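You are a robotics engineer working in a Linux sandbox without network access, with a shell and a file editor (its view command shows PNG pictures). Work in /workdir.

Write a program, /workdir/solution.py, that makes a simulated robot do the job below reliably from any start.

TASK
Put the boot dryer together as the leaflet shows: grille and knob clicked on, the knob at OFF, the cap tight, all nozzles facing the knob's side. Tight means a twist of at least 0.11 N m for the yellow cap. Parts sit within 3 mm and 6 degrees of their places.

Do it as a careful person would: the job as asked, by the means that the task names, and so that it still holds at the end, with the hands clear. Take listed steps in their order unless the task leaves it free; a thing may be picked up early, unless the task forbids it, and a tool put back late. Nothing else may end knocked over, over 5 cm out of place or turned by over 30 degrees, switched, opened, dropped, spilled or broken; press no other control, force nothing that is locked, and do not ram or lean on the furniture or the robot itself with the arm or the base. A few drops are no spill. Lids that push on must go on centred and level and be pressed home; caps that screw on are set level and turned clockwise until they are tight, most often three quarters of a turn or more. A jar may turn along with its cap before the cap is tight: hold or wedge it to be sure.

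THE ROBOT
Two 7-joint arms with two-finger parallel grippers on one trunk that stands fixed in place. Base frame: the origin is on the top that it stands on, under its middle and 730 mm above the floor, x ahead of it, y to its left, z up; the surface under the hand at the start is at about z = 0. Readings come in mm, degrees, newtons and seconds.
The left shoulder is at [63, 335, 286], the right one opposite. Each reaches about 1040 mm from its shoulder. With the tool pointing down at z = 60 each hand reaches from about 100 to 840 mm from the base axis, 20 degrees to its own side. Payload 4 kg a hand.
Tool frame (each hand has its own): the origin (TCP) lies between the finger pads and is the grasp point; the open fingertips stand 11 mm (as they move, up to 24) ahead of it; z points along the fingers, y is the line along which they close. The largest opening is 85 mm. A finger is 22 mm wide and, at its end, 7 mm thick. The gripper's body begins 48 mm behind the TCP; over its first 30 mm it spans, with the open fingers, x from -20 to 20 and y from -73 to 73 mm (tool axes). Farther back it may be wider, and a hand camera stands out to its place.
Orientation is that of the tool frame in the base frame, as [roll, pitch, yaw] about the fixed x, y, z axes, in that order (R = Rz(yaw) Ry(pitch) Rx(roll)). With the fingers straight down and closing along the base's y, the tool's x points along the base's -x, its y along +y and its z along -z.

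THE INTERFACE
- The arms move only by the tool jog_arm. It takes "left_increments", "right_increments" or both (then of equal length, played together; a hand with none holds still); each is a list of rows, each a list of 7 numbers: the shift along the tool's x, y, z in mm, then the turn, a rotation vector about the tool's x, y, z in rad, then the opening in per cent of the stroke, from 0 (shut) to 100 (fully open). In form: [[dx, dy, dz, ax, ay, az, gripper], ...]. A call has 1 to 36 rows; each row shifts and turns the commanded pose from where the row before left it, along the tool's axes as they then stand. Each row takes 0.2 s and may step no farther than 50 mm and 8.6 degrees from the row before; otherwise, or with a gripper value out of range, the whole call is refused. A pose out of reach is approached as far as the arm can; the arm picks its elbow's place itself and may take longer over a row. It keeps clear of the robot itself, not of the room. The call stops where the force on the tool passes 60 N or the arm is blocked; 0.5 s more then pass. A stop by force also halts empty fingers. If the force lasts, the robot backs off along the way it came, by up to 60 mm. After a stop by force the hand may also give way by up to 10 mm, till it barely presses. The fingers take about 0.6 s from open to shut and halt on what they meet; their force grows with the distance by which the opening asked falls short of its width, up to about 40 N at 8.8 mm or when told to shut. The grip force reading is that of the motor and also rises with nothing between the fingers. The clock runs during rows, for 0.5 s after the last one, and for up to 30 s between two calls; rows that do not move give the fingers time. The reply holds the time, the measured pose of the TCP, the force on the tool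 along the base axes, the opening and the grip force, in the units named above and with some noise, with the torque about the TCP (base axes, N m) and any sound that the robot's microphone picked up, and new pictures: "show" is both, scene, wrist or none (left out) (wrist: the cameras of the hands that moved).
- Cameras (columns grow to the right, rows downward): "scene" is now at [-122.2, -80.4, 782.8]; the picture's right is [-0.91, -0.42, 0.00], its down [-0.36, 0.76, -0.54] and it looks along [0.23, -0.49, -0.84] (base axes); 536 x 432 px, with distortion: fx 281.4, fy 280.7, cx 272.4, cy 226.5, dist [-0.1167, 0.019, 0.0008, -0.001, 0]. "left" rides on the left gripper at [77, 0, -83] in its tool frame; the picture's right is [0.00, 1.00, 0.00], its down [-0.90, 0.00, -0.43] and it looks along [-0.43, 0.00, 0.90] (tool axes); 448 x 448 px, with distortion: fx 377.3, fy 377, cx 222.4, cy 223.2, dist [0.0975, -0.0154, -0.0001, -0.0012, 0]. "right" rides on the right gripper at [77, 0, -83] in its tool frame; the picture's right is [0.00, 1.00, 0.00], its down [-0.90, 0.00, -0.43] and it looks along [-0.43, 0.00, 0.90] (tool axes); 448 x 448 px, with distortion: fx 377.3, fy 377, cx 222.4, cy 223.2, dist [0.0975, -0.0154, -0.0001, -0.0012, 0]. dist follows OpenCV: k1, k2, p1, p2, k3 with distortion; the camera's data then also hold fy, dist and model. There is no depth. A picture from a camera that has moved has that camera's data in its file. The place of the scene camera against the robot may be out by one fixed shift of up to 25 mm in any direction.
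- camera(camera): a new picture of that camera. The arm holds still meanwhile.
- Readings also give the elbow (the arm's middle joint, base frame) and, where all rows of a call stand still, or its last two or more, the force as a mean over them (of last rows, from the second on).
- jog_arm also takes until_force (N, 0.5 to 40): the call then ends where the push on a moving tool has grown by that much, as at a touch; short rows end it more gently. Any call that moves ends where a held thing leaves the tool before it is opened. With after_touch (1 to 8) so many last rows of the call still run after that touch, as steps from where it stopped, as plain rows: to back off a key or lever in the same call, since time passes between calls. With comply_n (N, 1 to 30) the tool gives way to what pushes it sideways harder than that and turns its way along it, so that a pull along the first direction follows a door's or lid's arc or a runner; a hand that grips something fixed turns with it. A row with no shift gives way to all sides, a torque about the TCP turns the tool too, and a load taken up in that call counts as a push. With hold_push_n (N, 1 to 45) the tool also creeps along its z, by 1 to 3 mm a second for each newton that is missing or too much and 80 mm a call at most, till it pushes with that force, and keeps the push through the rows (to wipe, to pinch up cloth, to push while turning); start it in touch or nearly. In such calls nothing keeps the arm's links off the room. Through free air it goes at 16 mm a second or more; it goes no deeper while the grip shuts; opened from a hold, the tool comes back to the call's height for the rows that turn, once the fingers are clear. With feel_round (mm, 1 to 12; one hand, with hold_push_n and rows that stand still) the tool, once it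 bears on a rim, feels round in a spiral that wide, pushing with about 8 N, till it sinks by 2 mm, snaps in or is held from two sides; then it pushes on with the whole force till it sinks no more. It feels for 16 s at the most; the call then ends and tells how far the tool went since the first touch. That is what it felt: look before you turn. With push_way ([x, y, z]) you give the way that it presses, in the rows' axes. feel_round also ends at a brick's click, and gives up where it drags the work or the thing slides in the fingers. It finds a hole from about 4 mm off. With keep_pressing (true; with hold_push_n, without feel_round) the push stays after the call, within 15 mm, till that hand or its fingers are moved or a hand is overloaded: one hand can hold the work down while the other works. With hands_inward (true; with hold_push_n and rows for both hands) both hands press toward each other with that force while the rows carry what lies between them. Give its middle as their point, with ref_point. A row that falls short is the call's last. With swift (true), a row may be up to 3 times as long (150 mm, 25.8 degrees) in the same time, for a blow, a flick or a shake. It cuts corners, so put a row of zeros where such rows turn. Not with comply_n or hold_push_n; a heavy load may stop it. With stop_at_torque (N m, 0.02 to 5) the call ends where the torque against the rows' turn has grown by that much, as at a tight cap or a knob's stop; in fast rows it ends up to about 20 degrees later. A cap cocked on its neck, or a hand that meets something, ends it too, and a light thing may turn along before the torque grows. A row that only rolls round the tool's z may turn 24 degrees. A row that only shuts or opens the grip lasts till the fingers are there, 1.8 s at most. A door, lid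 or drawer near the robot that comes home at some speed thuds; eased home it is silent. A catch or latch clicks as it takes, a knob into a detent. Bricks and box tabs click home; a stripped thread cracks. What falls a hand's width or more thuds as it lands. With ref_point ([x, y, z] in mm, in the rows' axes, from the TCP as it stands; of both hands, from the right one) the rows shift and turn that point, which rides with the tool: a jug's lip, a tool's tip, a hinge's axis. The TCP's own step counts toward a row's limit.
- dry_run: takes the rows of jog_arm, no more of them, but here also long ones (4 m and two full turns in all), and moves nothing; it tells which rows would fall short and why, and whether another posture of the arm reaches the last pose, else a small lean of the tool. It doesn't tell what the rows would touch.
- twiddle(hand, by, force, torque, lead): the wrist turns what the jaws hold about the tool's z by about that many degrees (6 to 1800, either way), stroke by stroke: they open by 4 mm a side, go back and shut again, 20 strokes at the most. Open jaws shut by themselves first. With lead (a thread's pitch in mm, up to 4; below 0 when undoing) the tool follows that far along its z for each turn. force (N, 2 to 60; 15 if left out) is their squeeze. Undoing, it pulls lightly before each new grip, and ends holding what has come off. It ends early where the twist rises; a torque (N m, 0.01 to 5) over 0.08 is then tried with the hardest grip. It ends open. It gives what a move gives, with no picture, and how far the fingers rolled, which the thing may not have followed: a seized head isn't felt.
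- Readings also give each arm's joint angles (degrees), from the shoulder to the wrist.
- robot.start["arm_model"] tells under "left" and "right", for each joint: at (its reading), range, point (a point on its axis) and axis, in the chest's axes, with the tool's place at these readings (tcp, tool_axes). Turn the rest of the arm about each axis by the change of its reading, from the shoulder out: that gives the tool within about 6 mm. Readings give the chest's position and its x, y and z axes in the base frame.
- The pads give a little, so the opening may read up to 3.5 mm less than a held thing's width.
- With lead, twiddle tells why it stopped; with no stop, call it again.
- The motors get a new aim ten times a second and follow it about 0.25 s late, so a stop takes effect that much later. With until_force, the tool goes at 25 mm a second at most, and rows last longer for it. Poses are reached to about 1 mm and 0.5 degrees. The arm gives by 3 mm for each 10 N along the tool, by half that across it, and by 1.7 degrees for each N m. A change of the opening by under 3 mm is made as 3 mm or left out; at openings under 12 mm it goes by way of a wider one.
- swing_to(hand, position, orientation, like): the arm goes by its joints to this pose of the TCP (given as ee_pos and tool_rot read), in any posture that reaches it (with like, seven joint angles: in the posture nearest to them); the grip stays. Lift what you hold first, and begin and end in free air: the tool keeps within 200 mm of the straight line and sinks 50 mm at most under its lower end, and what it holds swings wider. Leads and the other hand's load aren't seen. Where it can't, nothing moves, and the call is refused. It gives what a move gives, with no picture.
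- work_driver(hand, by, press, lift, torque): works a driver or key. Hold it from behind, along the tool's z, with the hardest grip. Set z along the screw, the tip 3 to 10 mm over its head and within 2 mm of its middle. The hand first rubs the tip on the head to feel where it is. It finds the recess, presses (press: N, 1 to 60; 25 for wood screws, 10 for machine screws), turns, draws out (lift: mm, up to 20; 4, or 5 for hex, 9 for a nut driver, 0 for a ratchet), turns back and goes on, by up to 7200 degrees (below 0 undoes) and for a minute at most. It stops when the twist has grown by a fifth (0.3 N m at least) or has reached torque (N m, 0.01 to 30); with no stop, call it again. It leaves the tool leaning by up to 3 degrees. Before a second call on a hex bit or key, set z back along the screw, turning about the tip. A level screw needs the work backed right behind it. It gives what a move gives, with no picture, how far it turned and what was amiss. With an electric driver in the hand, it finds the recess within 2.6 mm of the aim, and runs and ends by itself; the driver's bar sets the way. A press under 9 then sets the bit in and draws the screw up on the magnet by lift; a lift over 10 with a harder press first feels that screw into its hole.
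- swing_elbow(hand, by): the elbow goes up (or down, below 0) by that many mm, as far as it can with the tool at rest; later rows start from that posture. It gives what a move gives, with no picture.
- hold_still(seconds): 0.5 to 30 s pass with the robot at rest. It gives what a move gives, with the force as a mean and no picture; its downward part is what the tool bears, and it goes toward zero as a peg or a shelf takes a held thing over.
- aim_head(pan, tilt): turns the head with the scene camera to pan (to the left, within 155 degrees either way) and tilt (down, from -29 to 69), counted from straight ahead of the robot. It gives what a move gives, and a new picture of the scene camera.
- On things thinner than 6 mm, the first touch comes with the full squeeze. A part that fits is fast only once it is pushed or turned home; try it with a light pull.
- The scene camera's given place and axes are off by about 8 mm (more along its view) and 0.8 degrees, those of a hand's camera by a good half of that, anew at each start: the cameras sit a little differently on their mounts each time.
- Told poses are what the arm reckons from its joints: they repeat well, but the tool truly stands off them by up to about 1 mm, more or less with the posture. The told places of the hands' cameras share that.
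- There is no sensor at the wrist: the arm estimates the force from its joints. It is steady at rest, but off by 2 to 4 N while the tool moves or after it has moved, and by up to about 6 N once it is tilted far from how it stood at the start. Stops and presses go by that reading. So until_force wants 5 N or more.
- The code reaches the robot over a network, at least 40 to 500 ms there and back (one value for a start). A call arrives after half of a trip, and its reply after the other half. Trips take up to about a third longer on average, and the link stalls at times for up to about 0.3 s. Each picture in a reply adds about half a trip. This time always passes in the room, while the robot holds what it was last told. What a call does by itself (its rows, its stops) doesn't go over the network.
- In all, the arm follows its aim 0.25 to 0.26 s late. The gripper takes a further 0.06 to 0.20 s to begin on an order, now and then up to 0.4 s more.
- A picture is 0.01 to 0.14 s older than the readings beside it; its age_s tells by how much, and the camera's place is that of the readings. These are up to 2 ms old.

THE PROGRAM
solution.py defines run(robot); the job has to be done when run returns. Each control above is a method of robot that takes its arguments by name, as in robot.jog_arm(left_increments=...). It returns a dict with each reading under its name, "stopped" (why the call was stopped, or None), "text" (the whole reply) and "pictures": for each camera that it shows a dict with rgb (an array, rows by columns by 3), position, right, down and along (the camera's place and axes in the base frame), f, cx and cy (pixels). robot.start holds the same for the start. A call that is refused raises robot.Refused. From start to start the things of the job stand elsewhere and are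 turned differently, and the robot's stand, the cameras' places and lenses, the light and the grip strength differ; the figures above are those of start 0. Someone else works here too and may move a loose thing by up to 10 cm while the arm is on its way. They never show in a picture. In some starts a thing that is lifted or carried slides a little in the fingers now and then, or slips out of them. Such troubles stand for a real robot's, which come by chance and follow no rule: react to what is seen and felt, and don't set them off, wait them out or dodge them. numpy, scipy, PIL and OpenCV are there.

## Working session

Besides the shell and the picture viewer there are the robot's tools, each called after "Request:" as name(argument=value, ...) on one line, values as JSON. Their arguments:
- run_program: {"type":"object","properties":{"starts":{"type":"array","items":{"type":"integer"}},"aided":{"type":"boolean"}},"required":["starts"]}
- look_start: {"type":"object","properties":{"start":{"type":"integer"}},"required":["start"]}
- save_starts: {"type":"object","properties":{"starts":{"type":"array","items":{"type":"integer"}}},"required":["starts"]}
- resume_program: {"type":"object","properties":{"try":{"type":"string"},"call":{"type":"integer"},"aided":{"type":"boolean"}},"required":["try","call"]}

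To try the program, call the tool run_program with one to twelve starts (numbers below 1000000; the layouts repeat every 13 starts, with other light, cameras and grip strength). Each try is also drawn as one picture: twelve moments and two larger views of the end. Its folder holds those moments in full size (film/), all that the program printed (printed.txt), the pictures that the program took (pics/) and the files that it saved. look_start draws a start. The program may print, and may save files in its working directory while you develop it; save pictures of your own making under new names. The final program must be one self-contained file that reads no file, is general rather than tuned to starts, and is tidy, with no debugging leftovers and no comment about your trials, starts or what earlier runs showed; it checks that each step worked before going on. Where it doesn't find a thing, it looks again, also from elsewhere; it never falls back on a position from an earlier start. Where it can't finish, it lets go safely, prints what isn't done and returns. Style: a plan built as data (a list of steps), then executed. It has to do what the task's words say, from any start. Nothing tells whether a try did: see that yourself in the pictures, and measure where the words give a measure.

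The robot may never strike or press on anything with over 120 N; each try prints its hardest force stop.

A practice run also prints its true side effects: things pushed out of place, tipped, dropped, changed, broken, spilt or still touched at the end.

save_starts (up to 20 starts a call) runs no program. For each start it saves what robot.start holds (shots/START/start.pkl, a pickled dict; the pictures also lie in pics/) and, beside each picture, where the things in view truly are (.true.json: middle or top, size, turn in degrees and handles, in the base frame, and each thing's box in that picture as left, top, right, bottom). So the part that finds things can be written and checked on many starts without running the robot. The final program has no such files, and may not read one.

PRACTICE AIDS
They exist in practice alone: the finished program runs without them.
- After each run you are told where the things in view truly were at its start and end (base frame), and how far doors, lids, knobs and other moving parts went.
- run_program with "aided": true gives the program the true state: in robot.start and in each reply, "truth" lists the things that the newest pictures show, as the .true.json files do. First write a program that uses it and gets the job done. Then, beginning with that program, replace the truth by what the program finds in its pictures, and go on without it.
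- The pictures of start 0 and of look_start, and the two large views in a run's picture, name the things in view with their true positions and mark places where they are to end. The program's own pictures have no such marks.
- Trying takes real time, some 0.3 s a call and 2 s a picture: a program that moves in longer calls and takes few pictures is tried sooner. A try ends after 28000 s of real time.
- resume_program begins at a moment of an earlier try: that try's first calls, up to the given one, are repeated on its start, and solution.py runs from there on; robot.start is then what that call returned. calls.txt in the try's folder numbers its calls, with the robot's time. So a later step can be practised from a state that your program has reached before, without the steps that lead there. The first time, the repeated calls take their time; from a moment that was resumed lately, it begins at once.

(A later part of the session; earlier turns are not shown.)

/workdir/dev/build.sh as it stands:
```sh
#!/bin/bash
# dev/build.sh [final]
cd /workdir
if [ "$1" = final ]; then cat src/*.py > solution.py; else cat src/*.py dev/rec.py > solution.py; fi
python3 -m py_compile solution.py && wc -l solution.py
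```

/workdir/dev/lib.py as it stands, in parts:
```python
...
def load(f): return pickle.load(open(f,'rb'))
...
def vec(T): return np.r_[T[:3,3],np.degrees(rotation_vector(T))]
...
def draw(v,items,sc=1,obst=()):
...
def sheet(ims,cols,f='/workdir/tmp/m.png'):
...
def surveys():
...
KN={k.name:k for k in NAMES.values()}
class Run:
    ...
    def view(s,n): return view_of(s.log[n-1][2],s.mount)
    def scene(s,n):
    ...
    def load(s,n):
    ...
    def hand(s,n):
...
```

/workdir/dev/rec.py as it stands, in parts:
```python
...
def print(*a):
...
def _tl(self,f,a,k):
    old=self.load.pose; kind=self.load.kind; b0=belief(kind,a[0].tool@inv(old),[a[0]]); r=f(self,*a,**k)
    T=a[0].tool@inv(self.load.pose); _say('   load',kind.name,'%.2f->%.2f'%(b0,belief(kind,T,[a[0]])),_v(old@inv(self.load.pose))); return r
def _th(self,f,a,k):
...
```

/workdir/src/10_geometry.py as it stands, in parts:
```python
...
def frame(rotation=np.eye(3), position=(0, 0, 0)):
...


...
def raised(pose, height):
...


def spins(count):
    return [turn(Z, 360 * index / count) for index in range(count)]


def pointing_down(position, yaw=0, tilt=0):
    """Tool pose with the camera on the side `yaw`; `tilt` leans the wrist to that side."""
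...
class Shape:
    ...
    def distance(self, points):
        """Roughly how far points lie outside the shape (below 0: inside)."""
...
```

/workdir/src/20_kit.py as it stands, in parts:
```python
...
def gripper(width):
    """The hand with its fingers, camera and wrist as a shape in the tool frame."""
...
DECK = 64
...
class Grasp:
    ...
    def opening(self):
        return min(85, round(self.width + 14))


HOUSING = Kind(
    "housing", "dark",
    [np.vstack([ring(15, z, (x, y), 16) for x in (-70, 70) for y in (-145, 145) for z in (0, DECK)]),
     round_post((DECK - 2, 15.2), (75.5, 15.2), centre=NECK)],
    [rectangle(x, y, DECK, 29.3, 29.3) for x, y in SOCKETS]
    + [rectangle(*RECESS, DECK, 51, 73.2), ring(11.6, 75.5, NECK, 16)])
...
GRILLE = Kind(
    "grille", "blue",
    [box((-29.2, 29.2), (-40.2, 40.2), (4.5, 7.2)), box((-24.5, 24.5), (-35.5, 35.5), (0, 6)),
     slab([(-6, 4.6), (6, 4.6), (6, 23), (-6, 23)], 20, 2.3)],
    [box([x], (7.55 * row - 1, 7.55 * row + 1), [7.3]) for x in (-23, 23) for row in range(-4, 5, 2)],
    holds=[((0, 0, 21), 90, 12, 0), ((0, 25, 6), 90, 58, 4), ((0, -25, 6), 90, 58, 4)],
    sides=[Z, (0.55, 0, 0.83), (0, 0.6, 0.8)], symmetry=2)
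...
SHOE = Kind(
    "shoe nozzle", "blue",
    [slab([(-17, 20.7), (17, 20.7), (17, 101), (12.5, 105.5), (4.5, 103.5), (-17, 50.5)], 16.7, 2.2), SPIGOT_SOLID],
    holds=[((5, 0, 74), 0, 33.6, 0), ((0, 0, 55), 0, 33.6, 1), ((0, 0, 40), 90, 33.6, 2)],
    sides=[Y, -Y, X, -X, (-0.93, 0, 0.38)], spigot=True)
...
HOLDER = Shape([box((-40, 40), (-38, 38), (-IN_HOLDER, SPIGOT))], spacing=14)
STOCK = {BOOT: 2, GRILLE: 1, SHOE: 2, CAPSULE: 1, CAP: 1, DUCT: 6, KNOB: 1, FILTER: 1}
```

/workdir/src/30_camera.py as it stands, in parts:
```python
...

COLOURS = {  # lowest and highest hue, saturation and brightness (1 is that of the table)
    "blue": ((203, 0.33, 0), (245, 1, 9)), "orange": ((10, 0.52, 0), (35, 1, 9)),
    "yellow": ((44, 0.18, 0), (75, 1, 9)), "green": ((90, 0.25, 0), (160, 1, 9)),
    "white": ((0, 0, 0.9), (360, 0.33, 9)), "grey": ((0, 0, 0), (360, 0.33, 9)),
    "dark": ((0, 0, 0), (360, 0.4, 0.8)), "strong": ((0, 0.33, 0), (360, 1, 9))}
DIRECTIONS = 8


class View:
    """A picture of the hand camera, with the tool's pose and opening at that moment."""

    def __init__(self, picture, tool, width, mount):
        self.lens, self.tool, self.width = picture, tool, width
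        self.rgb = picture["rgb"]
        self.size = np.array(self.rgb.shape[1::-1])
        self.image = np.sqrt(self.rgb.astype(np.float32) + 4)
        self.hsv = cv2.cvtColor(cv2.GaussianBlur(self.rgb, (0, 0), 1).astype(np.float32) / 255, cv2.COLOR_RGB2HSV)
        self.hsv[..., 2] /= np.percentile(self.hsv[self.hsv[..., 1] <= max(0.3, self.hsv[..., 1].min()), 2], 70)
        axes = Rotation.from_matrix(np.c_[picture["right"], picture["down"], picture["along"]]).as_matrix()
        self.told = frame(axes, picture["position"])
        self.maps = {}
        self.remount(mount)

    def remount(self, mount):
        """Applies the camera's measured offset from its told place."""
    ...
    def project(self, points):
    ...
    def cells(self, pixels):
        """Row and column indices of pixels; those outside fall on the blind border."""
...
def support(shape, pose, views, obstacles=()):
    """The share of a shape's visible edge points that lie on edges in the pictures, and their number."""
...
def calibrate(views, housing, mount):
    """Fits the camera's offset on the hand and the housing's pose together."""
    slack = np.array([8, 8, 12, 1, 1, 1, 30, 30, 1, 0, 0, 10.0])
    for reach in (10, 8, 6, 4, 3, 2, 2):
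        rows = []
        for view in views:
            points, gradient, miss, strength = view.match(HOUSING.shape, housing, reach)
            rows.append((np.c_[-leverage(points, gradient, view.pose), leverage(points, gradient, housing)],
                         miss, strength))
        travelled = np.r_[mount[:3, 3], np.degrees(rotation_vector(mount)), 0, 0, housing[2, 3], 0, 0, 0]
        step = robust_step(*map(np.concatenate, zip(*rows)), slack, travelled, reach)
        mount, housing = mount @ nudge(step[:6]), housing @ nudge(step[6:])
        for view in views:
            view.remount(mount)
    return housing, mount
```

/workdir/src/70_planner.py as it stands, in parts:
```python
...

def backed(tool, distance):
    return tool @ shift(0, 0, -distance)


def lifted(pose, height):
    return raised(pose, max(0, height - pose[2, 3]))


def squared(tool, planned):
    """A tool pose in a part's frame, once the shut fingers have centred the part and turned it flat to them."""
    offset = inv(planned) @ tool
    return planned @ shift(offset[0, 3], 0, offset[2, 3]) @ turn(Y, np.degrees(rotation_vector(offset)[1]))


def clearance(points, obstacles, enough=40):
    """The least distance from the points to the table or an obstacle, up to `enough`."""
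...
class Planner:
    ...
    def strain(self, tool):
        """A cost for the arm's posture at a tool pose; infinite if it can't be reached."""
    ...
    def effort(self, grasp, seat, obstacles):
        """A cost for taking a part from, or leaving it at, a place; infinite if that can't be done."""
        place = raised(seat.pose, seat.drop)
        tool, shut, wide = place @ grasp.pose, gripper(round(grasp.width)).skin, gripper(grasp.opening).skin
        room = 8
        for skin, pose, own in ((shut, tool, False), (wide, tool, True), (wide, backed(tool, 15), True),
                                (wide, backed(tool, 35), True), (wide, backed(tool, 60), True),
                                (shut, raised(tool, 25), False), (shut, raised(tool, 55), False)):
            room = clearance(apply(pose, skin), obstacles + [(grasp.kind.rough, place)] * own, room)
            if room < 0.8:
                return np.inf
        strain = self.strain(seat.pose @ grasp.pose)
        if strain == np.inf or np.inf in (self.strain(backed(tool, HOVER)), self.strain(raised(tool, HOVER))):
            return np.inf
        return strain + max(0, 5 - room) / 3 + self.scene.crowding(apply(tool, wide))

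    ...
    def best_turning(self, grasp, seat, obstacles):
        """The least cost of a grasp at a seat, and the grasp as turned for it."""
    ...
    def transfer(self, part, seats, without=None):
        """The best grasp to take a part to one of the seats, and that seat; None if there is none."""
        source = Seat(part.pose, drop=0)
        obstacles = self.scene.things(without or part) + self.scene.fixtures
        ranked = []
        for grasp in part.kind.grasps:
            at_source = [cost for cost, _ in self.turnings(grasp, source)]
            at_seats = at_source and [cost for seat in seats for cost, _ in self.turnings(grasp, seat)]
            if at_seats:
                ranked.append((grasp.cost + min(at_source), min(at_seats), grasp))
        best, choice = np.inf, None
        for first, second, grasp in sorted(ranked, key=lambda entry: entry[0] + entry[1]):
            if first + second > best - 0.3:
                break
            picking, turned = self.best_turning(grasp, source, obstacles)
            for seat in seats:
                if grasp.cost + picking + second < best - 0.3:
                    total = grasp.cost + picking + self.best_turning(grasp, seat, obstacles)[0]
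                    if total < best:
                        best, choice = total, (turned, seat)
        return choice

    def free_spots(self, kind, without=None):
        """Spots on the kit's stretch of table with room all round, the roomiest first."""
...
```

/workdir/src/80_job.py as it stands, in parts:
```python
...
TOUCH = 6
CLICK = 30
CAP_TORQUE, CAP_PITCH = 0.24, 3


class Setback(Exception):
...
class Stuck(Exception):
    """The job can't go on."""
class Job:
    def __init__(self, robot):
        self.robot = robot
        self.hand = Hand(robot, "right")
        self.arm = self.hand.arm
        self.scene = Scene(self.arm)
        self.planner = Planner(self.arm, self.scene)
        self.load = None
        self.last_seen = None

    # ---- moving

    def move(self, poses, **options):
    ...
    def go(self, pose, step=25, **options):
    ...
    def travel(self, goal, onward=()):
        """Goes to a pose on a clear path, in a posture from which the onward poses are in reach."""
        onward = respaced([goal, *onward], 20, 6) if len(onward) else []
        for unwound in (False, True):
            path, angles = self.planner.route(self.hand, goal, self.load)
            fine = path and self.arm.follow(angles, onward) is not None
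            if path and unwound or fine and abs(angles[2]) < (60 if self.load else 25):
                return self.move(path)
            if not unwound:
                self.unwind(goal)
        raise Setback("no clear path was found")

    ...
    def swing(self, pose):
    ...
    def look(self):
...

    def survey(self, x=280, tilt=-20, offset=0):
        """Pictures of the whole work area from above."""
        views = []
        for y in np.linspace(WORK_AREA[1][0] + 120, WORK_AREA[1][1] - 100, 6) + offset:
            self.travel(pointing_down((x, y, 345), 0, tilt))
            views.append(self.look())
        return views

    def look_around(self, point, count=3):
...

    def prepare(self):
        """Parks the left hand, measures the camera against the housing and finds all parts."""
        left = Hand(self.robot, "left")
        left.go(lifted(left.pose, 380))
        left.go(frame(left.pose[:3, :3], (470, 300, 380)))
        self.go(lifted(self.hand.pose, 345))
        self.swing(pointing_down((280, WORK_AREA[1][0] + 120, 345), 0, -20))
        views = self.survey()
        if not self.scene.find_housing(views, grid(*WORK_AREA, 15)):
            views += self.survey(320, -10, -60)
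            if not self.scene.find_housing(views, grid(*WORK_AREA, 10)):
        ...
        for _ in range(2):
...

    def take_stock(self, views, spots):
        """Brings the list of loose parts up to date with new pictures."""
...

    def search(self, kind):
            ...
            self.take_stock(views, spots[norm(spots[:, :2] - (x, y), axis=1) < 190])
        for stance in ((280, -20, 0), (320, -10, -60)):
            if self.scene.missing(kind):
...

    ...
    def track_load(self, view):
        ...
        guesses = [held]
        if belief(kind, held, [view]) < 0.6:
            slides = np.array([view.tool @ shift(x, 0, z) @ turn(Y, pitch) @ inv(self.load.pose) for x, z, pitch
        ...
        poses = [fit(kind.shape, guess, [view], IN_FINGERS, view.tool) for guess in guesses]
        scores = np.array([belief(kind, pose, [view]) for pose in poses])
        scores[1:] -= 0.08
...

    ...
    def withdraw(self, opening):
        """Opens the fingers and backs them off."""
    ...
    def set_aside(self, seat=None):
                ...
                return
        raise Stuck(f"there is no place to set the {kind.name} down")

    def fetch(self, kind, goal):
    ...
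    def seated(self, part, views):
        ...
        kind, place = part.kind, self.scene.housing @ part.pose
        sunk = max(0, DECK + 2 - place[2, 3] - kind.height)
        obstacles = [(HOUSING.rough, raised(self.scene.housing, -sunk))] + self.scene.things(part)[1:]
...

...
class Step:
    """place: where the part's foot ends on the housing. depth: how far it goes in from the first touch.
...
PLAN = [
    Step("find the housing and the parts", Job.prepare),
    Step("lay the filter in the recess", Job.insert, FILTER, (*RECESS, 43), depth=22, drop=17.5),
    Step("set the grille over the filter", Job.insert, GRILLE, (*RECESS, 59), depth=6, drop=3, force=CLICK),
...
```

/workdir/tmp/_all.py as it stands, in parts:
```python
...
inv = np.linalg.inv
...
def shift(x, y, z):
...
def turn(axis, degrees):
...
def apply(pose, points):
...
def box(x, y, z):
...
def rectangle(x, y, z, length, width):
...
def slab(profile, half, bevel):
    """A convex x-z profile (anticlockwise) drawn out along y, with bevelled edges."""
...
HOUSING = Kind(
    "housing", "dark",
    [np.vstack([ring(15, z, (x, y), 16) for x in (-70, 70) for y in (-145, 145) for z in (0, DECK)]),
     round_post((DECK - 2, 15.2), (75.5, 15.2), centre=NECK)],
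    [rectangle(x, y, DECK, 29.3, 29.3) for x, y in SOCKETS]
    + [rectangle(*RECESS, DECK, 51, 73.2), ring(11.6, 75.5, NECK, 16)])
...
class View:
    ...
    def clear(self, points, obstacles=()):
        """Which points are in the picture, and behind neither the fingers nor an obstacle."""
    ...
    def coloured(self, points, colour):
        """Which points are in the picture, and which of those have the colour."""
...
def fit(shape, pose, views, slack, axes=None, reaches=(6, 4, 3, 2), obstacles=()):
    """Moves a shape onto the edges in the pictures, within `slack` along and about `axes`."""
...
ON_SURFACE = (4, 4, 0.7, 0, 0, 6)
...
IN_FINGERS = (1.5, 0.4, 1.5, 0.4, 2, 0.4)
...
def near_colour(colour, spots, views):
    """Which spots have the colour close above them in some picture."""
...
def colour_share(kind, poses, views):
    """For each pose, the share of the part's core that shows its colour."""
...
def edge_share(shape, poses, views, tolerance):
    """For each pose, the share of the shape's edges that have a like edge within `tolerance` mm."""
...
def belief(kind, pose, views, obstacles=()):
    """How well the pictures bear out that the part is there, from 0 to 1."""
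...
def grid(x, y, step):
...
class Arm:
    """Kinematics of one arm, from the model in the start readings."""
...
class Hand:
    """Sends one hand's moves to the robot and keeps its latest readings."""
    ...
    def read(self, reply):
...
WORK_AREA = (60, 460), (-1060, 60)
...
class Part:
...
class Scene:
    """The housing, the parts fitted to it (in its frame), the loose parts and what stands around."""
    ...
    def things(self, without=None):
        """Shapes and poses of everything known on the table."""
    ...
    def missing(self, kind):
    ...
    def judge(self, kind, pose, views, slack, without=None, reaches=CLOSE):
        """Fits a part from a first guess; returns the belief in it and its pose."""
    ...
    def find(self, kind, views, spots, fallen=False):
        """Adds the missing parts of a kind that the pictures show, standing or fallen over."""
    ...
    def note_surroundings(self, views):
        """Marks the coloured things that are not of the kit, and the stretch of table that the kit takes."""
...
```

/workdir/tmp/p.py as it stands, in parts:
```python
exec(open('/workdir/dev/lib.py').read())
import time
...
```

View /workdir/tmp/m.png

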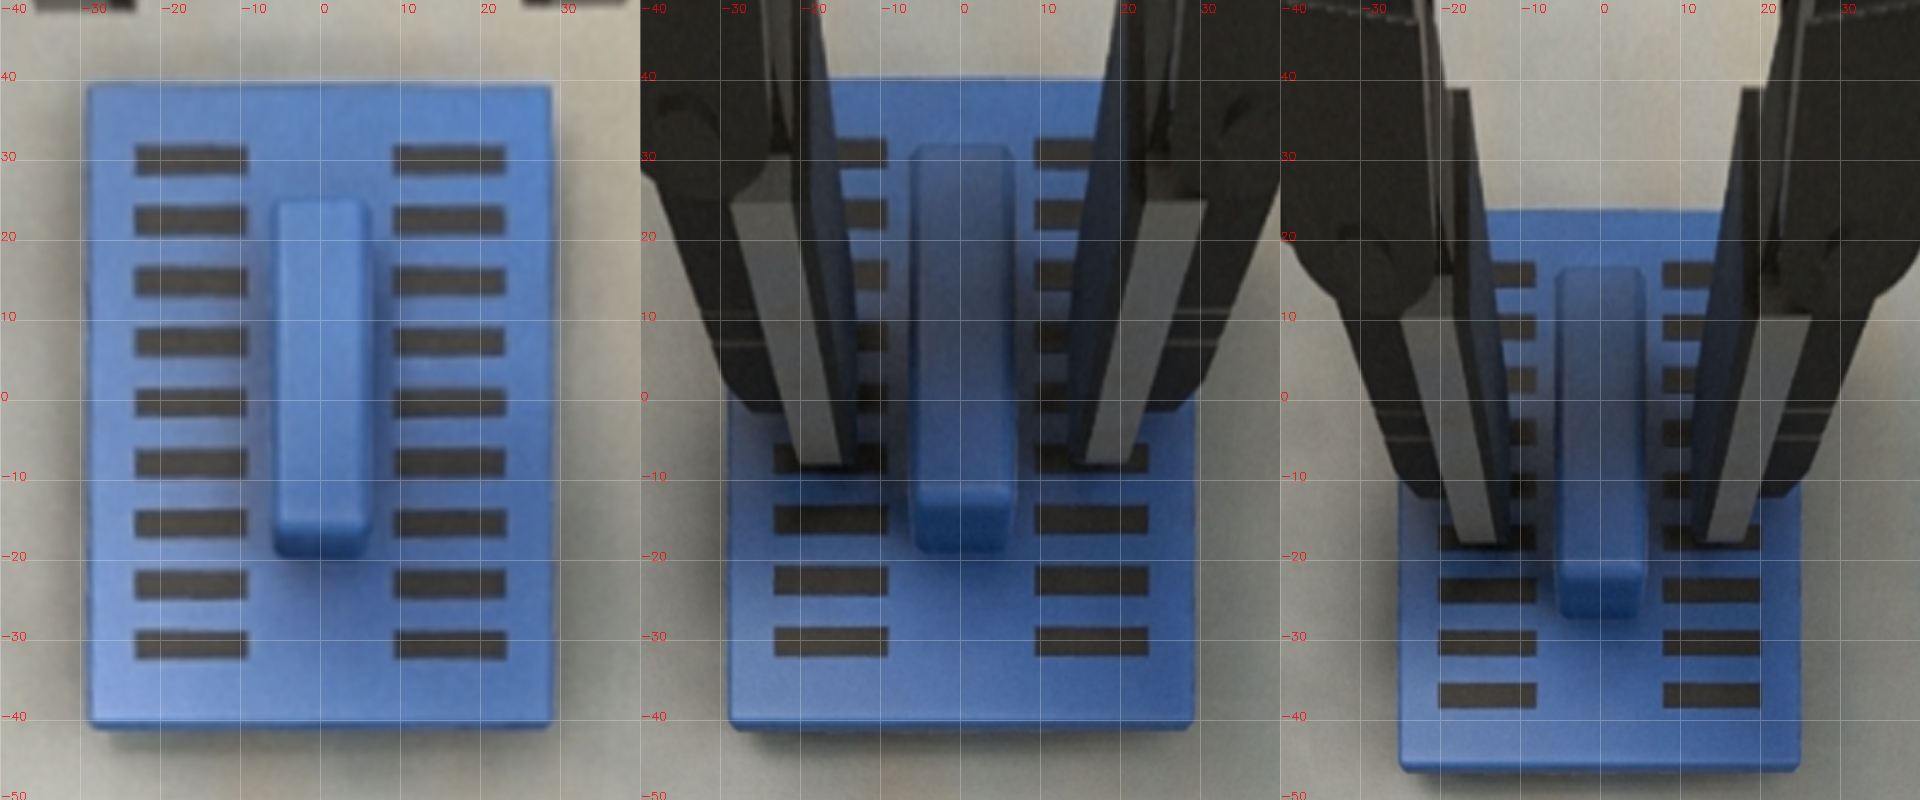

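```bash
cd /workdir && python3 - <<'E'
p='/workdir/src/20_kit.py'; s=open(p).read()
s=s.replace('''    [box((-29.2, 29.2), (-40.2, 40.2), (4.5, 7.2)), box((-24.5, 24.5), (-35.5, 35.5), (0, 6)),
     slab([(-6, 4.6), (6, 4.6), (6, 23), (-6, 23)], 20, 2.3)],
    [box([x], (7.55 * row - 1, 7.55 * row + 1), [7.3]) for x in (-23, 23) for row in range(-4, 5, 2)],''','''    [slab([(-29.1, 6), (29.1, 6), (29.1, 9), (-29.1, 9)], 40.1, 0.7), box((-24.5, 24.5), (-35.5, 35.5), (0, 7)),
     slab([(-6, 6.2), (6, 6.2), (6, 23), (-6, 23)], 20, 1.6)],
    [rectangle(x, 7.55 * row, 9, 14, 3.6) for x in (-16.1, 16.1) for row in (-4, -2, 2, 4)],''')
s=s.replace('((0, 25, 6), 90, 58, 4), ((0, -25, 6), 90, 58, 4)','((0, 25, 8), 90, 58, 4), ((0, -25, 8), 90, 58, 4)')
open(p,'w').write(s)
E
cat > tmp/c.py <<'E'
exec(open('/workdir/dev/lib.py').read())
b=Run('017_start2')
P=[p.pose for p in b.scene(121).loose if p.kind is GRILLE][0]
V=[b.view(n) for n in (116,121)]
P=fit(GRILLE.shape,P,V,(3,3,3,0,0,3)); print(vec(P),[belief(GRILLE,P,[v]) for v in V])
v=b.view(128); G=inv(P)@V[1].tool; T=v.tool@inv(G); print(belief(GRILLE,T,[v])); T2=fit(GRILLE.shape,T,[v],IN_FINGERS,v.tool); print(belief(GRILLE,T2,[v]),vec(inv(T)@T2))
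ims=[draw(V[0],[(GRILLE.shape,P)]),draw(V[1],[(GRILLE.shape,P)]),draw(v,[(GRILLE.shape,T2)])]
sc=b.scene(85); V=[b.view(n) for n in (6,8,10,12,15,18)]
sc.loose=[p for p in sc.loose]; print([(p.kind.name) for p in sc.loose])
T=shift(195,-291,6)@turn(Z,7); s,T=sc.judge(SHOE,T,V,ON_SURFACE); print(s,vec(T))
ob=sc.things()+[(HOLDER,T)]
ims+=[draw(v,[(SHOE.shape,T)],1,ob) for v in V[3:]]
for v in V[3:]: print(v.coloured(apply(T,SHOE.core),'blue'),v.clear(apply(T,SHOE.core),ob))
print(colour_share(SHOE,T[None],V),edge_share(SHOE.rough,T[None],V,4),near_colour('blue',T[None,:3,3]*(1,1,0),V))
sheet(ims,3)
E
python3 tmp/c.py
```

```text
[ 377.77 -774.8    -0.37   -0.      0.     -5.42] [np.float64(0.8692538620610951), np.float64(0.859881237025232)]
0.5484306396932879
0.5672372063238784 [-0.07  0.41 -0.37  0.23  0.09  0.02]
['boot nozzle', 'boot nozzle', 'grille', 'shoe nozzle', 'capsule', 'cap', 'duct', 'duct', 'duct', 'duct', 'duct', 'duct', 'knob', 'filter']
0.5241621059358939 [ 195.13 -291.11    4.88   -0.      0.      7.61]
(array([ True,  True,  True,  True,  True,  True,  True,  True]), array([False,  True,  True, False,  True, False, False, False])) [ True  True  True  True  True  True  True  True]
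(array([ True,  True,  True,  True,  True,  True,  True,  True]), array([ True, False,  True, False, False,  True,  True, False])) [ True  True  True  True  True  True  True  True]
(array([False, False, False, False, False, False, False,  True]), array([False, False, False, False, False, False, False, False])) [False False False False False False False  True]
[0.41] [0.77] [ True]
```

View /workdir/tmp/m.png

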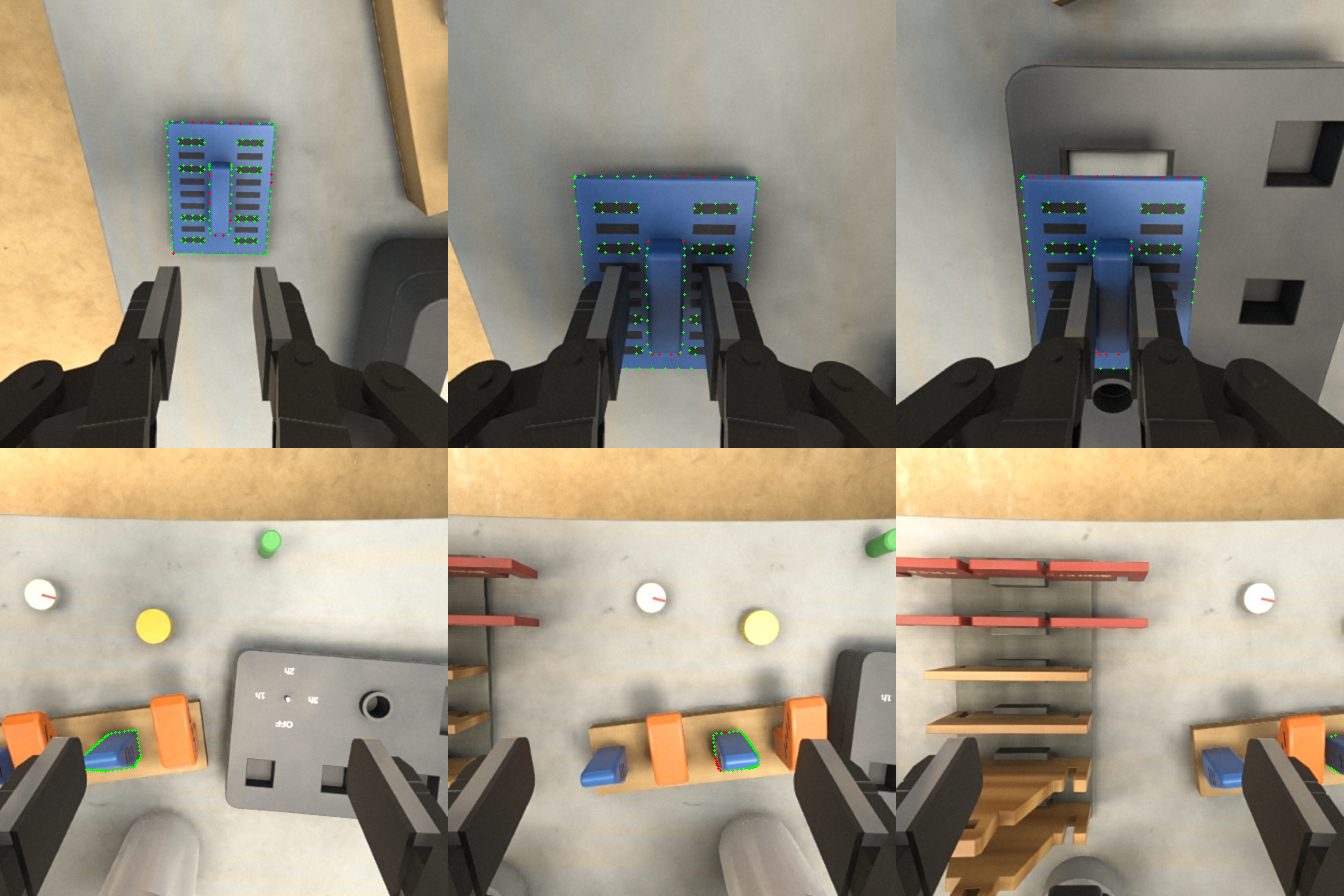

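```bash
cd /workdir && python3 - <<'E'
p='/workdir/src/30_camera.py'; s=open(p).read()
a=s.index('        self.hsv = cv2.cvtColor'); b=s.index('        axes = Rotation.from_matrix(np.c_[picture')
s=s[:a]+'        self.hsv = balanced_hsv(self.rgb)\n'+s[b:]
s=s.replace('''class View:''','''def balanced_hsv(rgb):
    """Hue, saturation and brightness, with the picture's greys made neutral and the table's brightness 1."""
    smooth = cv2.GaussianBlur(rgb, (0, 0), 1).astype(np.float32) + 1
    pixels = smooth[::3, ::3].reshape(-1, 3)
    saturation = 1 - pixels.min(1) / pixels.max(1)
    greys = pixels[saturation <= max(0.25, np.percentile(saturation, 10))]
    tint = np.median(greys / greys.max(1, keepdims=True), axis=0)
    return cv2.cvtColor(smooth / tint / np.float32(np.percentile(greys.max(1), 70)), cv2.COLOR_RGB2HSV)


class View:''')
open(p,'w').write(s)
E
cat > tmp/c.py <<'E'
exec(open('/workdir/dev/lib.py').read())
S={**load('tmp/scenes0.pkl'),**load('tmp/scenes1.pkl')}
data={}
def add(sc,V,tag):
    for p in sc.loose+[Part(HOUSING,sc.housing)]:
        ob=sc.things(p)[(p.kind is HOUSING):]; pts=apply(p.pose,p.kind.core)
        for v in V:
            c=v.clear(pts,ob); data.setdefault(p.kind.name,[]).extend(v.hsv[v.cells(v.project(pts[c]))])
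for s,st,V,seen in surveys():
    H,M,L,hs,cl,ex=S[s]; sc=Scene(Arm(st,'right')); sc.housing=H; sc.loose=[Part(KN[n],p) for n,p in L]; sc.holders=hs
    for v in V: v.remount(M)
    add(sc,V,s)
    for v in V[:5]:
        data.setdefault('floor',[]).extend(v.hsv[10:50:10,20:400:40].reshape(-1,3))
        for h in hs:
            pts=apply(h,np.array([[28,0,20.5],[-28,0,20.5]])); c=v.clear(pts,[t for t in sc.things() if t[0] is not HOLDER]); data.setdefault('rack',[]).extend(v.hsv[v.cells(v.project(pts[c]))])
        pts=grid((280,430),(-950,-200),40); c=v.clear(pts,[(sh,p) for sh,p in sc.things()]); data.setdefault('table',[]).extend(v.hsv[v.cells(v.project(pts[c]))])
b=Run('017_start2'); add(b.scene(90),[b.view(n) for n in b.looks if n<88],2)
for k,d in data.items():
    d=np.array(d); print('%-12s'%k,len(d),*[np.percentile(d[:,i],[2,10,50,90,98]) for i in range(3)])
E
python3 tmp/c.py
```

```text
boot nozzle  556 [19.69 20.75 22.48 27.45 29.79] [0.52 0.57 0.72 0.79 0.82] [0.61 0.71 1.16 1.42 1.59]
grille       333 [215.94 216.86 218.27 220.18 222.48] [0.36 0.41 0.55 0.59 0.62] [0.62 0.72 1.14 1.34 1.44]
shoe nozzle  452 [216.   217.79 222.68 233.47 246.26] [0.2  0.3  0.45 0.61 0.64] [0.41 0.46 0.7  1.05 1.24]
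capsule      389 [115.13 117.11 120.35 122.73 124.56] [0.32 0.36 0.41 0.45 0.46] [0.57 0.64 1.06 1.2  1.25]
cap          347 [49.18 50.01 55.07 63.57 72.83] [0.16 0.23 0.51 0.69 0.72] [0.88 1.13 1.33 1.52 1.67]
duct         1140 [ 21.32  32.82  42.4  202.69 310.48] [0.01 0.01 0.06 0.15 0.32] [0.16 0.24 0.7  1.17 1.29]
knob         283 [  4.83  27.78 215.37 330.91 356.45] [0.   0.01 0.04 0.13 0.18] [1.04 1.17 1.31 1.45 1.53]
filter       247 [ 17.54  39.89 158.1  280.48 318.02] [0.   0.01 0.03 0.07 0.11] [1.17 1.24 1.44 1.6  1.71]
housing      658 [ 12.8   36.29 224.5  274.11 339.91] [0.01 0.01 0.03 0.09 0.21] [0.07 0.12 0.58 0.78 0.92]
floor        2600 [33.29 34.07 35.59 38.3  43.57] [0.23 0.31 0.37 0.41 0.43] [0.82 0.9  1.09 1.33 1.57]
rack         245 [29.79 32.07 34.45 36.16 36.75] [0.31 0.34 0.37 0.41 0.44] [0.62 0.71 0.94 1.07 1.14]
table        1776 [ 27.74  43.07 194.05 220.15 246.49] [0.   0.01 0.02 0.05 0.08] [0.66 0.83 1.03 1.16 1.25]
```

```bash
cd /workdir && python3 - <<'E'
def sub(p,*pairs):
    p='/workdir/src/'+p; s=open(p).read()
    for a,b in pairs:
        assert s.count(a)==1,(p,s.count(a),a)
        s=s.replace(a,b)
    open(p,'w').write(s)
open('/workdir/dev/ed.py','w').write('''def sub(p,*pairs):
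    p='/workdir/src/'+p; s=open(p).read()
    for a,b in pairs:
        assert s.count(a)==1,(p,s.count(a),a)
        s=s.replace(a,b)
    open(p,'w').write(s)
def block(p,a,b,new):
    p='/workdir/src/'+p; s=open(p).read(); i=s.index(a); j=s.index(b,i+1) if b else len(s)
    open(p,'w').write(s[:i]+new+s[j:])
''')
exec(open('/workdir/dev/ed.py').read())
block('30_camera.py','COLOURS = {','DIRECTIONS = 8','''COLOURS = {  # lowest and highest hue, saturation and brightness (1 is that of the table)
    "blue": ((200, 0.17, 0), (260, 1, 9)), "orange": ((10, 0.49, 0), (32, 1, 9)),
    "yellow": ((44, 0.15, 0), (80, 1, 9)), "green": ((90, 0.2, 0), (160, 1, 9)),
    "white": ((0, 0, 0.93), (360, 0.22, 9)), "grey": ((0, 0, 0), (360, 0.27, 9)),
    "dark": ((0, 0, 0), (360, 0.3, 0.85)), "strong": ((0, 0.22, 0), (360, 1, 9))}
''')
sub('30_camera.py',('30, 30, 1, 0, 0, 10.0]','30, 30, 0.1, 0, 0, 10.0]'))
sub('20_kit.py',('''        return min(85, round(self.width + 14))
''','''        return min(85, round(self.width + 14))

    @functools.cached_property
    def passes(self):
        """Whether the open hand can get there without touching the part."""
        skin = gripper(self.opening).skin
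        return all(self.kind.rough.distance(apply(backed(self.pose, way), skin)).min() > 1.5 for way in (0, 15, 35))
'''))
sub('70_planner.py',('''def backed(tool, distance):
    return tool @ shift(0, 0, -distance)


def lifted(pose, height):
    return raised(pose, max(0, height - pose[2, 3]))


''',''),('''        place = raised(seat.pose, seat.drop)
        tool, shut, wide = place @ grasp.pose, gripper(round(grasp.width)).skin, gripper(grasp.opening).skin
        room = 8
        for skin, pose, own in ((shut, tool, False), (wide, tool, True), (wide, backed(tool, 15), True),
                                (wide, backed(tool, 35), True), (wide, backed(tool, 60), True),
                                (shut, raised(tool, 25), False), (shut, raised(tool, 55), False)):
            room = clearance(apply(pose, skin), obstacles + [(grasp.kind.rough, place)] * own, room)
''','''        tool = raised(seat.pose, seat.drop) @ grasp.pose
        shut, wide = gripper(round(grasp.width)).skin, gripper(grasp.opening).skin
        room = 5
        for skin, pose in ((shut, tool), (wide, tool), (wide, backed(tool, 20)), (wide, backed(tool, 55)),
                           (shut, raised(tool, 25)), (shut, raised(tool, 55))):
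            room = clearance(apply(pose, skin), obstacles, room)
'''),('max(0, 5 - room) / 3','(5 - room) / 3'),('''            picking, turned = self.best_turning(grasp, source, obstacles)
''','''            if not grasp.passes:
                continue
            picking, turned = self.best_turning(grasp, source, obstacles)
'''))
sub('10_geometry.py',('''def spins(count):''','''def lifted(pose, height):
    """The pose, raised to a height if it lies below it."""
    return raised(pose, max(0, height - pose[2, 3]))


def backed(tool, distance):
    return tool @ shift(0, 0, -distance)


def spins(count):'''))
sub('80_job.py',('sunk = max(0, DECK + 2 - place[2, 3] - kind.height)','sunk = max(0, DECK + 4 - part.pose[2, 3] - kind.height)'),
('if belief(kind, held, [view]) < 0.6:','if support(kind.shape, fit(kind.shape, held, [view], IN_FINGERS, view.tool), [view])[0] < 0.7:'),
('scores = np.array([belief(kind, pose, [view]) for pose in poses])','scores = np.array([support(kind.shape, pose, [view])[0] for pose in poses])'),
('abs(angles[2]) < (60 if self.load else 25)','abs(angles[2]) < (25 if onward and not self.load else 65)'),
('''            self.travel(pointing_down((x, y, 345), 0, tilt))
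            views.append(self.look())
''','''            tool = pointing_down((x, y, 345), 0, tilt)
            if self.planner.strain(tool) < np.inf:
                self.travel(tool)
                views.append(self.look())
'''),('((280, -20, 0), (320, -10, -60))','(FIRST_SURVEY, SECOND_SURVEY)'),('def survey(self, x=280, tilt=-20, offset=0):','def survey(self, x, tilt, offset):'),
('CAP_TORQUE, CAP_PITCH = 0.24, 3\n','CAP_TORQUE, CAP_PITCH = 0.24, 3\nFIRST_SURVEY, SECOND_SURVEY = (280, -20, 0), (270, 0, 70)\n'),
('''        self.last_seen = None

''','''        self.last_seen = None
        self.overview = []

'''),
('''        raise Stuck(f"there is no place to set the {kind.name} down")
''','''        self.lay_down()

    def lay_down(self):
        """Lowers the held part onto a free spot, however it hangs in the fingers, and lets go."""
        kind = self.load.kind
        for spot in self.planner.free_spots(kind):
            tool = pointing_down((*spot[:2], 130))
            self.travel(tool)
            self.go(raised(tool, -125), 3, until_force=TOUCH)
            self.last_seen = spot
            return self.withdraw(self.load.opening + 10)
        raise Stuck(f"there is no place to set the {kind.name} down")
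'''),
('''    Step("find the housing and the parts", Job.prepare),
''','''    Step("move the hands out of the way", Job.make_room),
    Step("find the housing", Job.find_housing),
    Step("find the parts", Job.find_parts),
'''))
block('80_job.py','    def prepare(self):','    def take_stock','''    def make_room(self):
        """Parks the left hand and turns the right hand's camera outward."""
        left = Hand(self.robot, "left")
        left.go(lifted(left.pose, 380))
        left.go(frame(left.pose[:3, :3], (470, 300, 380)))
        self.go(lifted(self.hand.pose, 345))
        self.swing(pointing_down((280, WORK_AREA[1][0] + 120, 345), 0, -20))

    def find_housing(self):
        """Finds the housing, and measures against it how the camera truly sits on the hand."""
        self.overview = self.survey(*FIRST_SURVEY)
        if not self.scene.find_housing(self.overview, grid(*WORK_AREA, 15)):
            self.overview += self.survey(*SECOND_SURVEY)
            if not self.scene.find_housing(self.overview, grid(*WORK_AREA, 10)):
                raise Stuck("it is not in sight")
        views = self.overview + self.look_around(apply(self.scene.housing, DECK * Z), 4)
        for _ in range(2):
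            self.scene.housing, self.hand.mount = calibrate(views, self.scene.housing, self.hand.mount)
        return support(HOUSING.shape, self.scene.housing, views)[0] > 0.6

    def find_parts(self):
        """Lists the parts that stand on the table, looking a second time if any is missing."""
        for kind in STOCK:
            self.scene.find(kind, self.overview, grid(*WORK_AREA, 5))
        if any(map(self.scene.missing, STOCK)):
            self.overview += self.survey(*SECOND_SURVEY)
            self.take_stock(self.overview, grid(*WORK_AREA, 5))
        self.scene.note_surroundings(self.overview)

''')
E
sed -i "s/b0=belief(kind,a\[0\].tool@inv(old),\[a\[0\]\])/b0=support(kind.shape,a[0].tool@inv(old),[a[0]])[0]/; s/(b0,belief(kind,T,\[a\[0\]\]))/(b0,support(kind.shape,T,[a[0]])[0])/" dev/rec.py; dev/build.sh; dev/par.sh tmp/a.py | grep -v ' H '
```

```text
1719 solution.py
     boot 0.83/0.00 e1.7,0 (1s) gril 0.88/0.47 e1.7,0 (1s) shoe 0.87/0.10 e1.8,1 (1s) caps 0.86/0.00 e0.8,7 (0s) cap 0.90/0.00 e0.8,4 (0s) duct 0.89/0.45 e0.9,1 (4s) knob 0.91/0.42 e1.4,1 (1s) filt 0.81/0.49 e0.6,0 (3s) 370
     boot 0.83/0.45 e1.8,0 (1s) gril 0.87/0.33 e1.5,0 (1s) shoe 0.86/0.00 e1.9,0 (1s) caps 0.93/0.00 e1.4,7 (0s) cap 0.88/0.00 e1.3,6 (0s) duct 0.80/0.52 e1.9,1 (4s) knob 0.79/0.45 e1.0,1 (1s) filt 0.91/0.48 e1.1,1 (3s) 148
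     boot 0.84/0.53 e1.9,0 (1s) gril 0.87/0.48 e1.8,0 (1s) shoe 0.86/0.00 e2.2,1 (1s) caps 0.97/0.00 e1.6,4 (0s) cap 0.91/0.00 e1.6,6 (0s) duct 0.89/0.53 e1.7,0 (4s) knob 0.84/0.37 e1.1,0 (0s) filt 0.82/0.42 e2.0,1 (3s) 162
     boot 0.84/0.00 e1.9,1 (1s) gril 0.88/0.43 e1.5,0 (1s) shoe 0.86/0.28 e1.4,0 (1s) caps 0.90/0.00 e1.1,1 (0s) cap 0.88/0.00 e1.7,2 (0s) duct 0.84/0.45 e1.6,1 (3s) knob 0.81/0.29 e0.9,1 (0s) filt 0.72/0.45 e1.4,1 (3s) 343
     boot 0.75/0.55 e1.6,0 (1s) gril 0.87/0.40 e1.7,0 (1s) shoe 0.91/0.29 e1.7,1 (1s) caps 0.85/0.00 e1.7,2 (0s) cap 0.84/0.00 e0.7,2 (0s) duct 0.89/0.50 e1.1,1 (3s) knob 0.79/0.35 e1.4,1 (1s) filt 0.79/0.45 e0.6,1 (3s) 227
     boot 0.83/0.00 e0.8,0 (1s) gril 0.90/0.36 e1.5,0 (1s) shoe 0.91/0.00 e1.2,2 (1s) caps 0.90/0.00 e1.1,2 (0s) cap 0.97/0.00 e0.6,7 (0s) duct 0.92/0.45 e1.4,0 (3s) knob 0.86/0.39 e0.5,1 (0s) filt 0.82/0.47 e1.2,0 (2s) 333
     boot 0.91/0.61 e2.0,0 (2s) gril 0.67/0.42 e14.0,0 (1s) shoe 0.88/0.47 e1.3,2 (1s) caps 0.88/0.00 e2.1,0 (0s) cap 0.90/0.00 e2.6,5 (0s) duct 0.91/0.56 e2.8,0 (4s) knob 0.82/0.32 e1.9,0 (0s) filt 0.82/0.56 e2.0,1 (3s) 178
     boot 0.77/0.48 e1.2,1 (2s) gril 0.87/0.37 e0.3,0 (1s) shoe 0.88/0.30 e1.0,1 (1s) caps 0.88/0.00 e0.7,6 (0s) cap 0.95/0.00 e0.7,5 (0s) duct 0.87/0.48 e0.9,1 (3s) knob 0.81/0.32 e0.8,0 (0s) filt 0.79/0.45 e1.1,0 (3s) 217
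     boot 0.84/0.46 e2.1,1 (1s) gril 0.87/0.47 e1.2,0 (1s) shoe 0.85/0.25 e1.4,2 (1s) caps 0.92/0.00 e1.7,3 (0s) cap 0.91/0.00 e1.8,3 (0s) duct 0.89/0.53 e1.1,1 (3s) knob 0.82/0.39 e1.7,1 (0s) filt 0.91/0.46 e0.8,1 (3s) 180
     boot 0.89/0.48 e1.5,0 (1s) gril 0.89/0.32 e1.0,0 (1s) shoe 0.86/0.00 e1.6,2 (1s) caps 0.93/0.00 e0.7,7 (0s) cap 0.89/0.00 e0.6,1 (0s) duct 0.91/0.54 e0.8,0 (3s) knob 0.86/0.39 e1.2,0 (0s) filt 0.89/0.59 e0.7,0 (3s) 196
     boot 0.80/0.00 e1.4,1 (1s) gril 0.72/0.37 e2.8,0 (1s) shoe 0.83/0.35 e1.1,2 (1s) caps 0.93/0.00 e0.9,4 (0s) cap 0.94/0.00 e1.1,3 (0s) duct 0.91/0.42 e1.0,1 (3s) knob 0.83/0.36 e1.3,1 (0s) filt 0.70/0.57 e0.4,0 (3s) 345
     boot 0.80/0.40 e0.9,0 (1s) gril 0.87/0.38 e2.0,0 (1s) shoe 0.86/0.00 e1.3,1 (1s) caps 0.88/0.00 e1.3,4 (0s) cap 0.91/0.00 e1.4,1 (0s) duct 0.87/0.54 e1.5,1 (3s) knob 0.92/0.41 e0.6,0 (0s) filt 0.73/0.41 e1.3,0 (3s) 192
     boot 0.73/0.49 e0.9,0 (1s) gril 0.88/0.43 e1.6,0 (1s) shoe 0.86/0.00 e1.3,2 (1s) caps 0.85/0.00 e0.8,3 (0s) cap 0.86/0.00 e0.8,2 (0s) duct 0.79/0.55 e1.3,1 (3s) knob 0.83/0.41 e0.8,1 (0s) filt 0.73/0.52 e1.4,0 (2s) 203
```

Request:
run_program(starts=[1,2,3])

```text
start 1: the program ran to its end; ended at 876 s after 425 calls; force stops 0; side effects: none; picture: runs/018_start1/film.png
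truly, at the start (base frame, mm): fan housing middle [212.0, -505.0, 38.0], turned 87.0 degrees; air duct middle [230.0, -875.0, 51.0], turned 95.0 degrees; air duct middle [151.0, -882.0, 51.0], turned 95.0 degrees; air duct middle [224.0, -803.0, 51.0], turned 95.0 degrees; air duct middle [144.0, -810.0, 51.0], turned 95.0 degrees; air duct middle [217.0, -731.0, 51.0], turned 95.0 degrees; air duct middle [137.0, -738.0, 51.0], turned 95.0 degrees; orange boot nozzle middle [208.0, -216.0, 56.0], turned 109.0 degrees; blue shoe nozzle middle [165.0, -159.0, 59.0], turned 109.0 degrees; orange boot nozzle middle [164.0, -88.0, 56.0], turned 109.0 degrees; blue shoe nozzle middle [120.0, -31.0, 59.0], turned 109.0 degrees; green scent capsule middle [420.0, -315.0, 21.0], turned 116.0 degrees; blue grille middle [385.0, -686.0, 12.0], turned 74.0 degrees; yellow cap middle [275.0, -136.0, 13.0], turned 80.0 degrees; timer knob middle [353.0, -100.0, 9.0], turned 129.0 degrees; red side board middle [390.0, 170.0, 43.0], turned 90.0 degrees
truly, at the end (base frame, mm): fan housing middle [213.0, -505.0, 38.0], turned 87.0 degrees; air duct middle [176.0, -378.0, 160.0], turned 88.0 degrees; air duct middle [162.0, -627.0, 160.0], turned -3.0 degrees; air duct middle [166.0, -547.0, 90.0], turned 87.0 degrees; air duct middle [162.0, -627.0, 90.0], turned 87.0 degrees; air duct middle [175.0, -378.0, 90.0], turned 177.0 degrees; air duct middle [171.0, -457.0, 90.0], turned 87.0 degrees; orange boot nozzle middle [184.0, -627.0, 235.0], turned 87.0 degrees; orange boot nozzle middle [199.0, -379.0, 235.0], turned 88.0 degrees; blue shoe nozzle middle [171.0, -457.0, 168.0], turned 87.0 degrees; blue grille middle [247.0, -596.0, 71.0], turned 87.0 degrees; yellow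 cap middle [252.0, -492.0, 78.0], turned -6.0 degrees; timer knob middle [257.0, -402.0, 75.0], turned 88.0 degrees; red side board middle [390.0, 170.0, 43.0], turned 90.0 degrees; red side board middle [336.0, 170.0, 43.0], turned 90.0 degrees; divider middle [282.0, 170.0, 43.0], turned 90.0 degrees
#424 The boot dryer is put together.
calls 425 cpu 33

start 2: the program ran to its end; ended at 891 s after 443 calls; force stops 0; side effects: none; picture: runs/018_start2/film.png
truly, at the start (base frame, mm): fan housing middle [213.0, -571.0, 38.0], turned 86.0 degrees; air duct middle [285.0, -939.0, 51.0], turned 107.0 degrees; air duct middle [209.0, -962.0, 51.0], turned 107.0 degrees; air duct middle [264.0, -870.0, 51.0], turned 107.0 degrees; air duct middle [188.0, -893.0, 51.0], turned 107.0 degrees; air duct middle [244.0, -801.0, 51.0], turned 107.0 degrees; air duct middle [167.0, -824.0, 51.0], turned 107.0 degrees; orange boot nozzle middle [227.0, -356.0, 56.0], turned 97.0 degrees; blue shoe nozzle middle [195.0, -291.0, 59.0], turned 97.0 degrees; orange boot nozzle middle [209.0, -221.0, 56.0], turned 97.0 degrees; blue shoe nozzle middle [178.0, -156.0, 59.0], turned 97.0 degrees; white filter middle [377.0, -871.0, 8.0], turned 84.0 degrees; green scent capsule middle [422.0, -453.0, 21.0], turned 102.0 degrees; blue grille middle [378.0, -775.0, 12.0], turned 84.0 degrees; yellow cap middle [332.0, -325.0, 13.0], turned 99.0 degrees; timer knob middle [366.0, -200.0, 9.0], turned 167.0 degrees
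truly, at the end (base frame, mm): fan housing middle [212.0, -571.0, 38.0], turned 85.0 degrees; air duct middle [178.0, -442.0, 160.0], turned 86.0 degrees; air duct middle [158.0, -691.0, 160.0], turned 176.0 degrees; air duct middle [164.0, -612.0, 90.0], turned 85.0 degrees; air duct middle [158.0, -692.0, 90.0], turned 85.0 degrees; air duct middle [178.0, -442.0, 90.0], turned 176.0 degrees; air duct middle [171.0, -523.0, 90.0], turned 85.0 degrees; orange boot nozzle middle [181.0, -693.0, 235.0], turned 86.0 degrees; blue shoe nozzle middle [164.0, -612.0, 168.0], turned 85.0 degrees; orange boot nozzle middle [201.0, -443.0, 235.0], turned 86.0 degrees; blue shoe nozzle middle [172.0, -523.0, 168.0], turned 85.0 degrees; blue grille middle [243.0, -664.0, 71.0], turned 85.0 degrees; yellow cap middle [251.0, -559.0, 78.0], turned 47.0 degrees; timer knob middle [259.0, -469.0, 75.0], turned 87.0 degrees; red side board middle [390.0, 70.0, 43.0], turned 90.0 degrees; red side board middle [336.0, 70.0, 43.0], turned 90.0 degrees
#441 The boot dryer is put together.
calls 443 cpu 37

start 3: the program ran to its end; ended at 875 s after 427 calls; force stops 0; side effects: none; picture: runs/018_start3/film.png
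truly, at the start (base frame, mm): fan housing middle [214.0, -599.0, 38.0], turned 75.0 degrees; air duct middle [237.0, -994.0, 51.0], turned 91.0 degrees; air duct middle [157.0, -994.0, 51.0], turned 91.0 degrees; air duct middle [236.0, -922.0, 51.0], turned 91.0 degrees; air duct middle [156.0, -922.0, 51.0], turned 91.0 degrees; air duct middle [235.0, -850.0, 51.0], turned 91.0 degrees; air duct middle [155.0, -850.0, 51.0], turned 91.0 degrees; orange boot nozzle middle [190.0, -335.0, 56.0], turned 74.0 degrees; blue shoe nozzle middle [187.0, -263.0, 59.0], turned 74.0 degrees; orange boot nozzle middle [228.0, -204.0, 56.0], turned 74.0 degrees; blue shoe nozzle middle [224.0, -132.0, 59.0], turned 74.0 degrees; white filter middle [371.0, -988.0, 8.0], turned 102.0 degrees; green scent capsule middle [322.0, -326.0, 21.0], turned 112.0 degrees; yellow cap middle [382.0, -246.0, 13.0], turned 96.0 degrees; timer knob middle [340.0, -187.0, 9.0], turned 116.0 degrees; red side board middle [390.0, 70.0, 43.0], turned 90.0 degrees
truly, at the end (base frame, mm): fan housing middle [212.0, -599.0, 38.0], turned 75.0 degrees; air duct middle [202.0, -466.0, 160.0], turned 164.0 degrees; air duct middle [135.0, -708.0, 160.0], turned 74.0 degrees; air duct middle [135.0, -708.0, 90.0], turned 75.0 degrees; air duct middle [156.0, -630.0, 90.0], turned 74.0 degrees; air duct middle [201.0, -466.0, 90.0], turned 165.0 degrees; air duct middle [180.0, -544.0, 90.0], turned 74.0 degrees; orange boot nozzle middle [157.0, -714.0, 235.0], turned 74.0 degrees; blue shoe nozzle middle [157.0, -630.0, 168.0], turned 74.0 degrees; orange boot nozzle middle [223.0, -472.0, 235.0], turned 74.0 degrees; blue shoe nozzle middle [180.0, -544.0, 168.0], turned 74.0 degrees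; blue grille middle [224.0, -696.0, 71.0], turned 75.0 degrees; yellow cap middle [252.0, -595.0, 78.0], turned 27.0 degrees; timer knob middle [276.0, -508.0, 75.0], turned 77.0 degrees; red side board middle [390.0, 70.0, 43.0], turned 90.0 degrees; red side board middle [336.0, 70.0, 43.0], turned 90.0 degrees
#425 The boot dryer is put together.
calls 427 cpu 35
```

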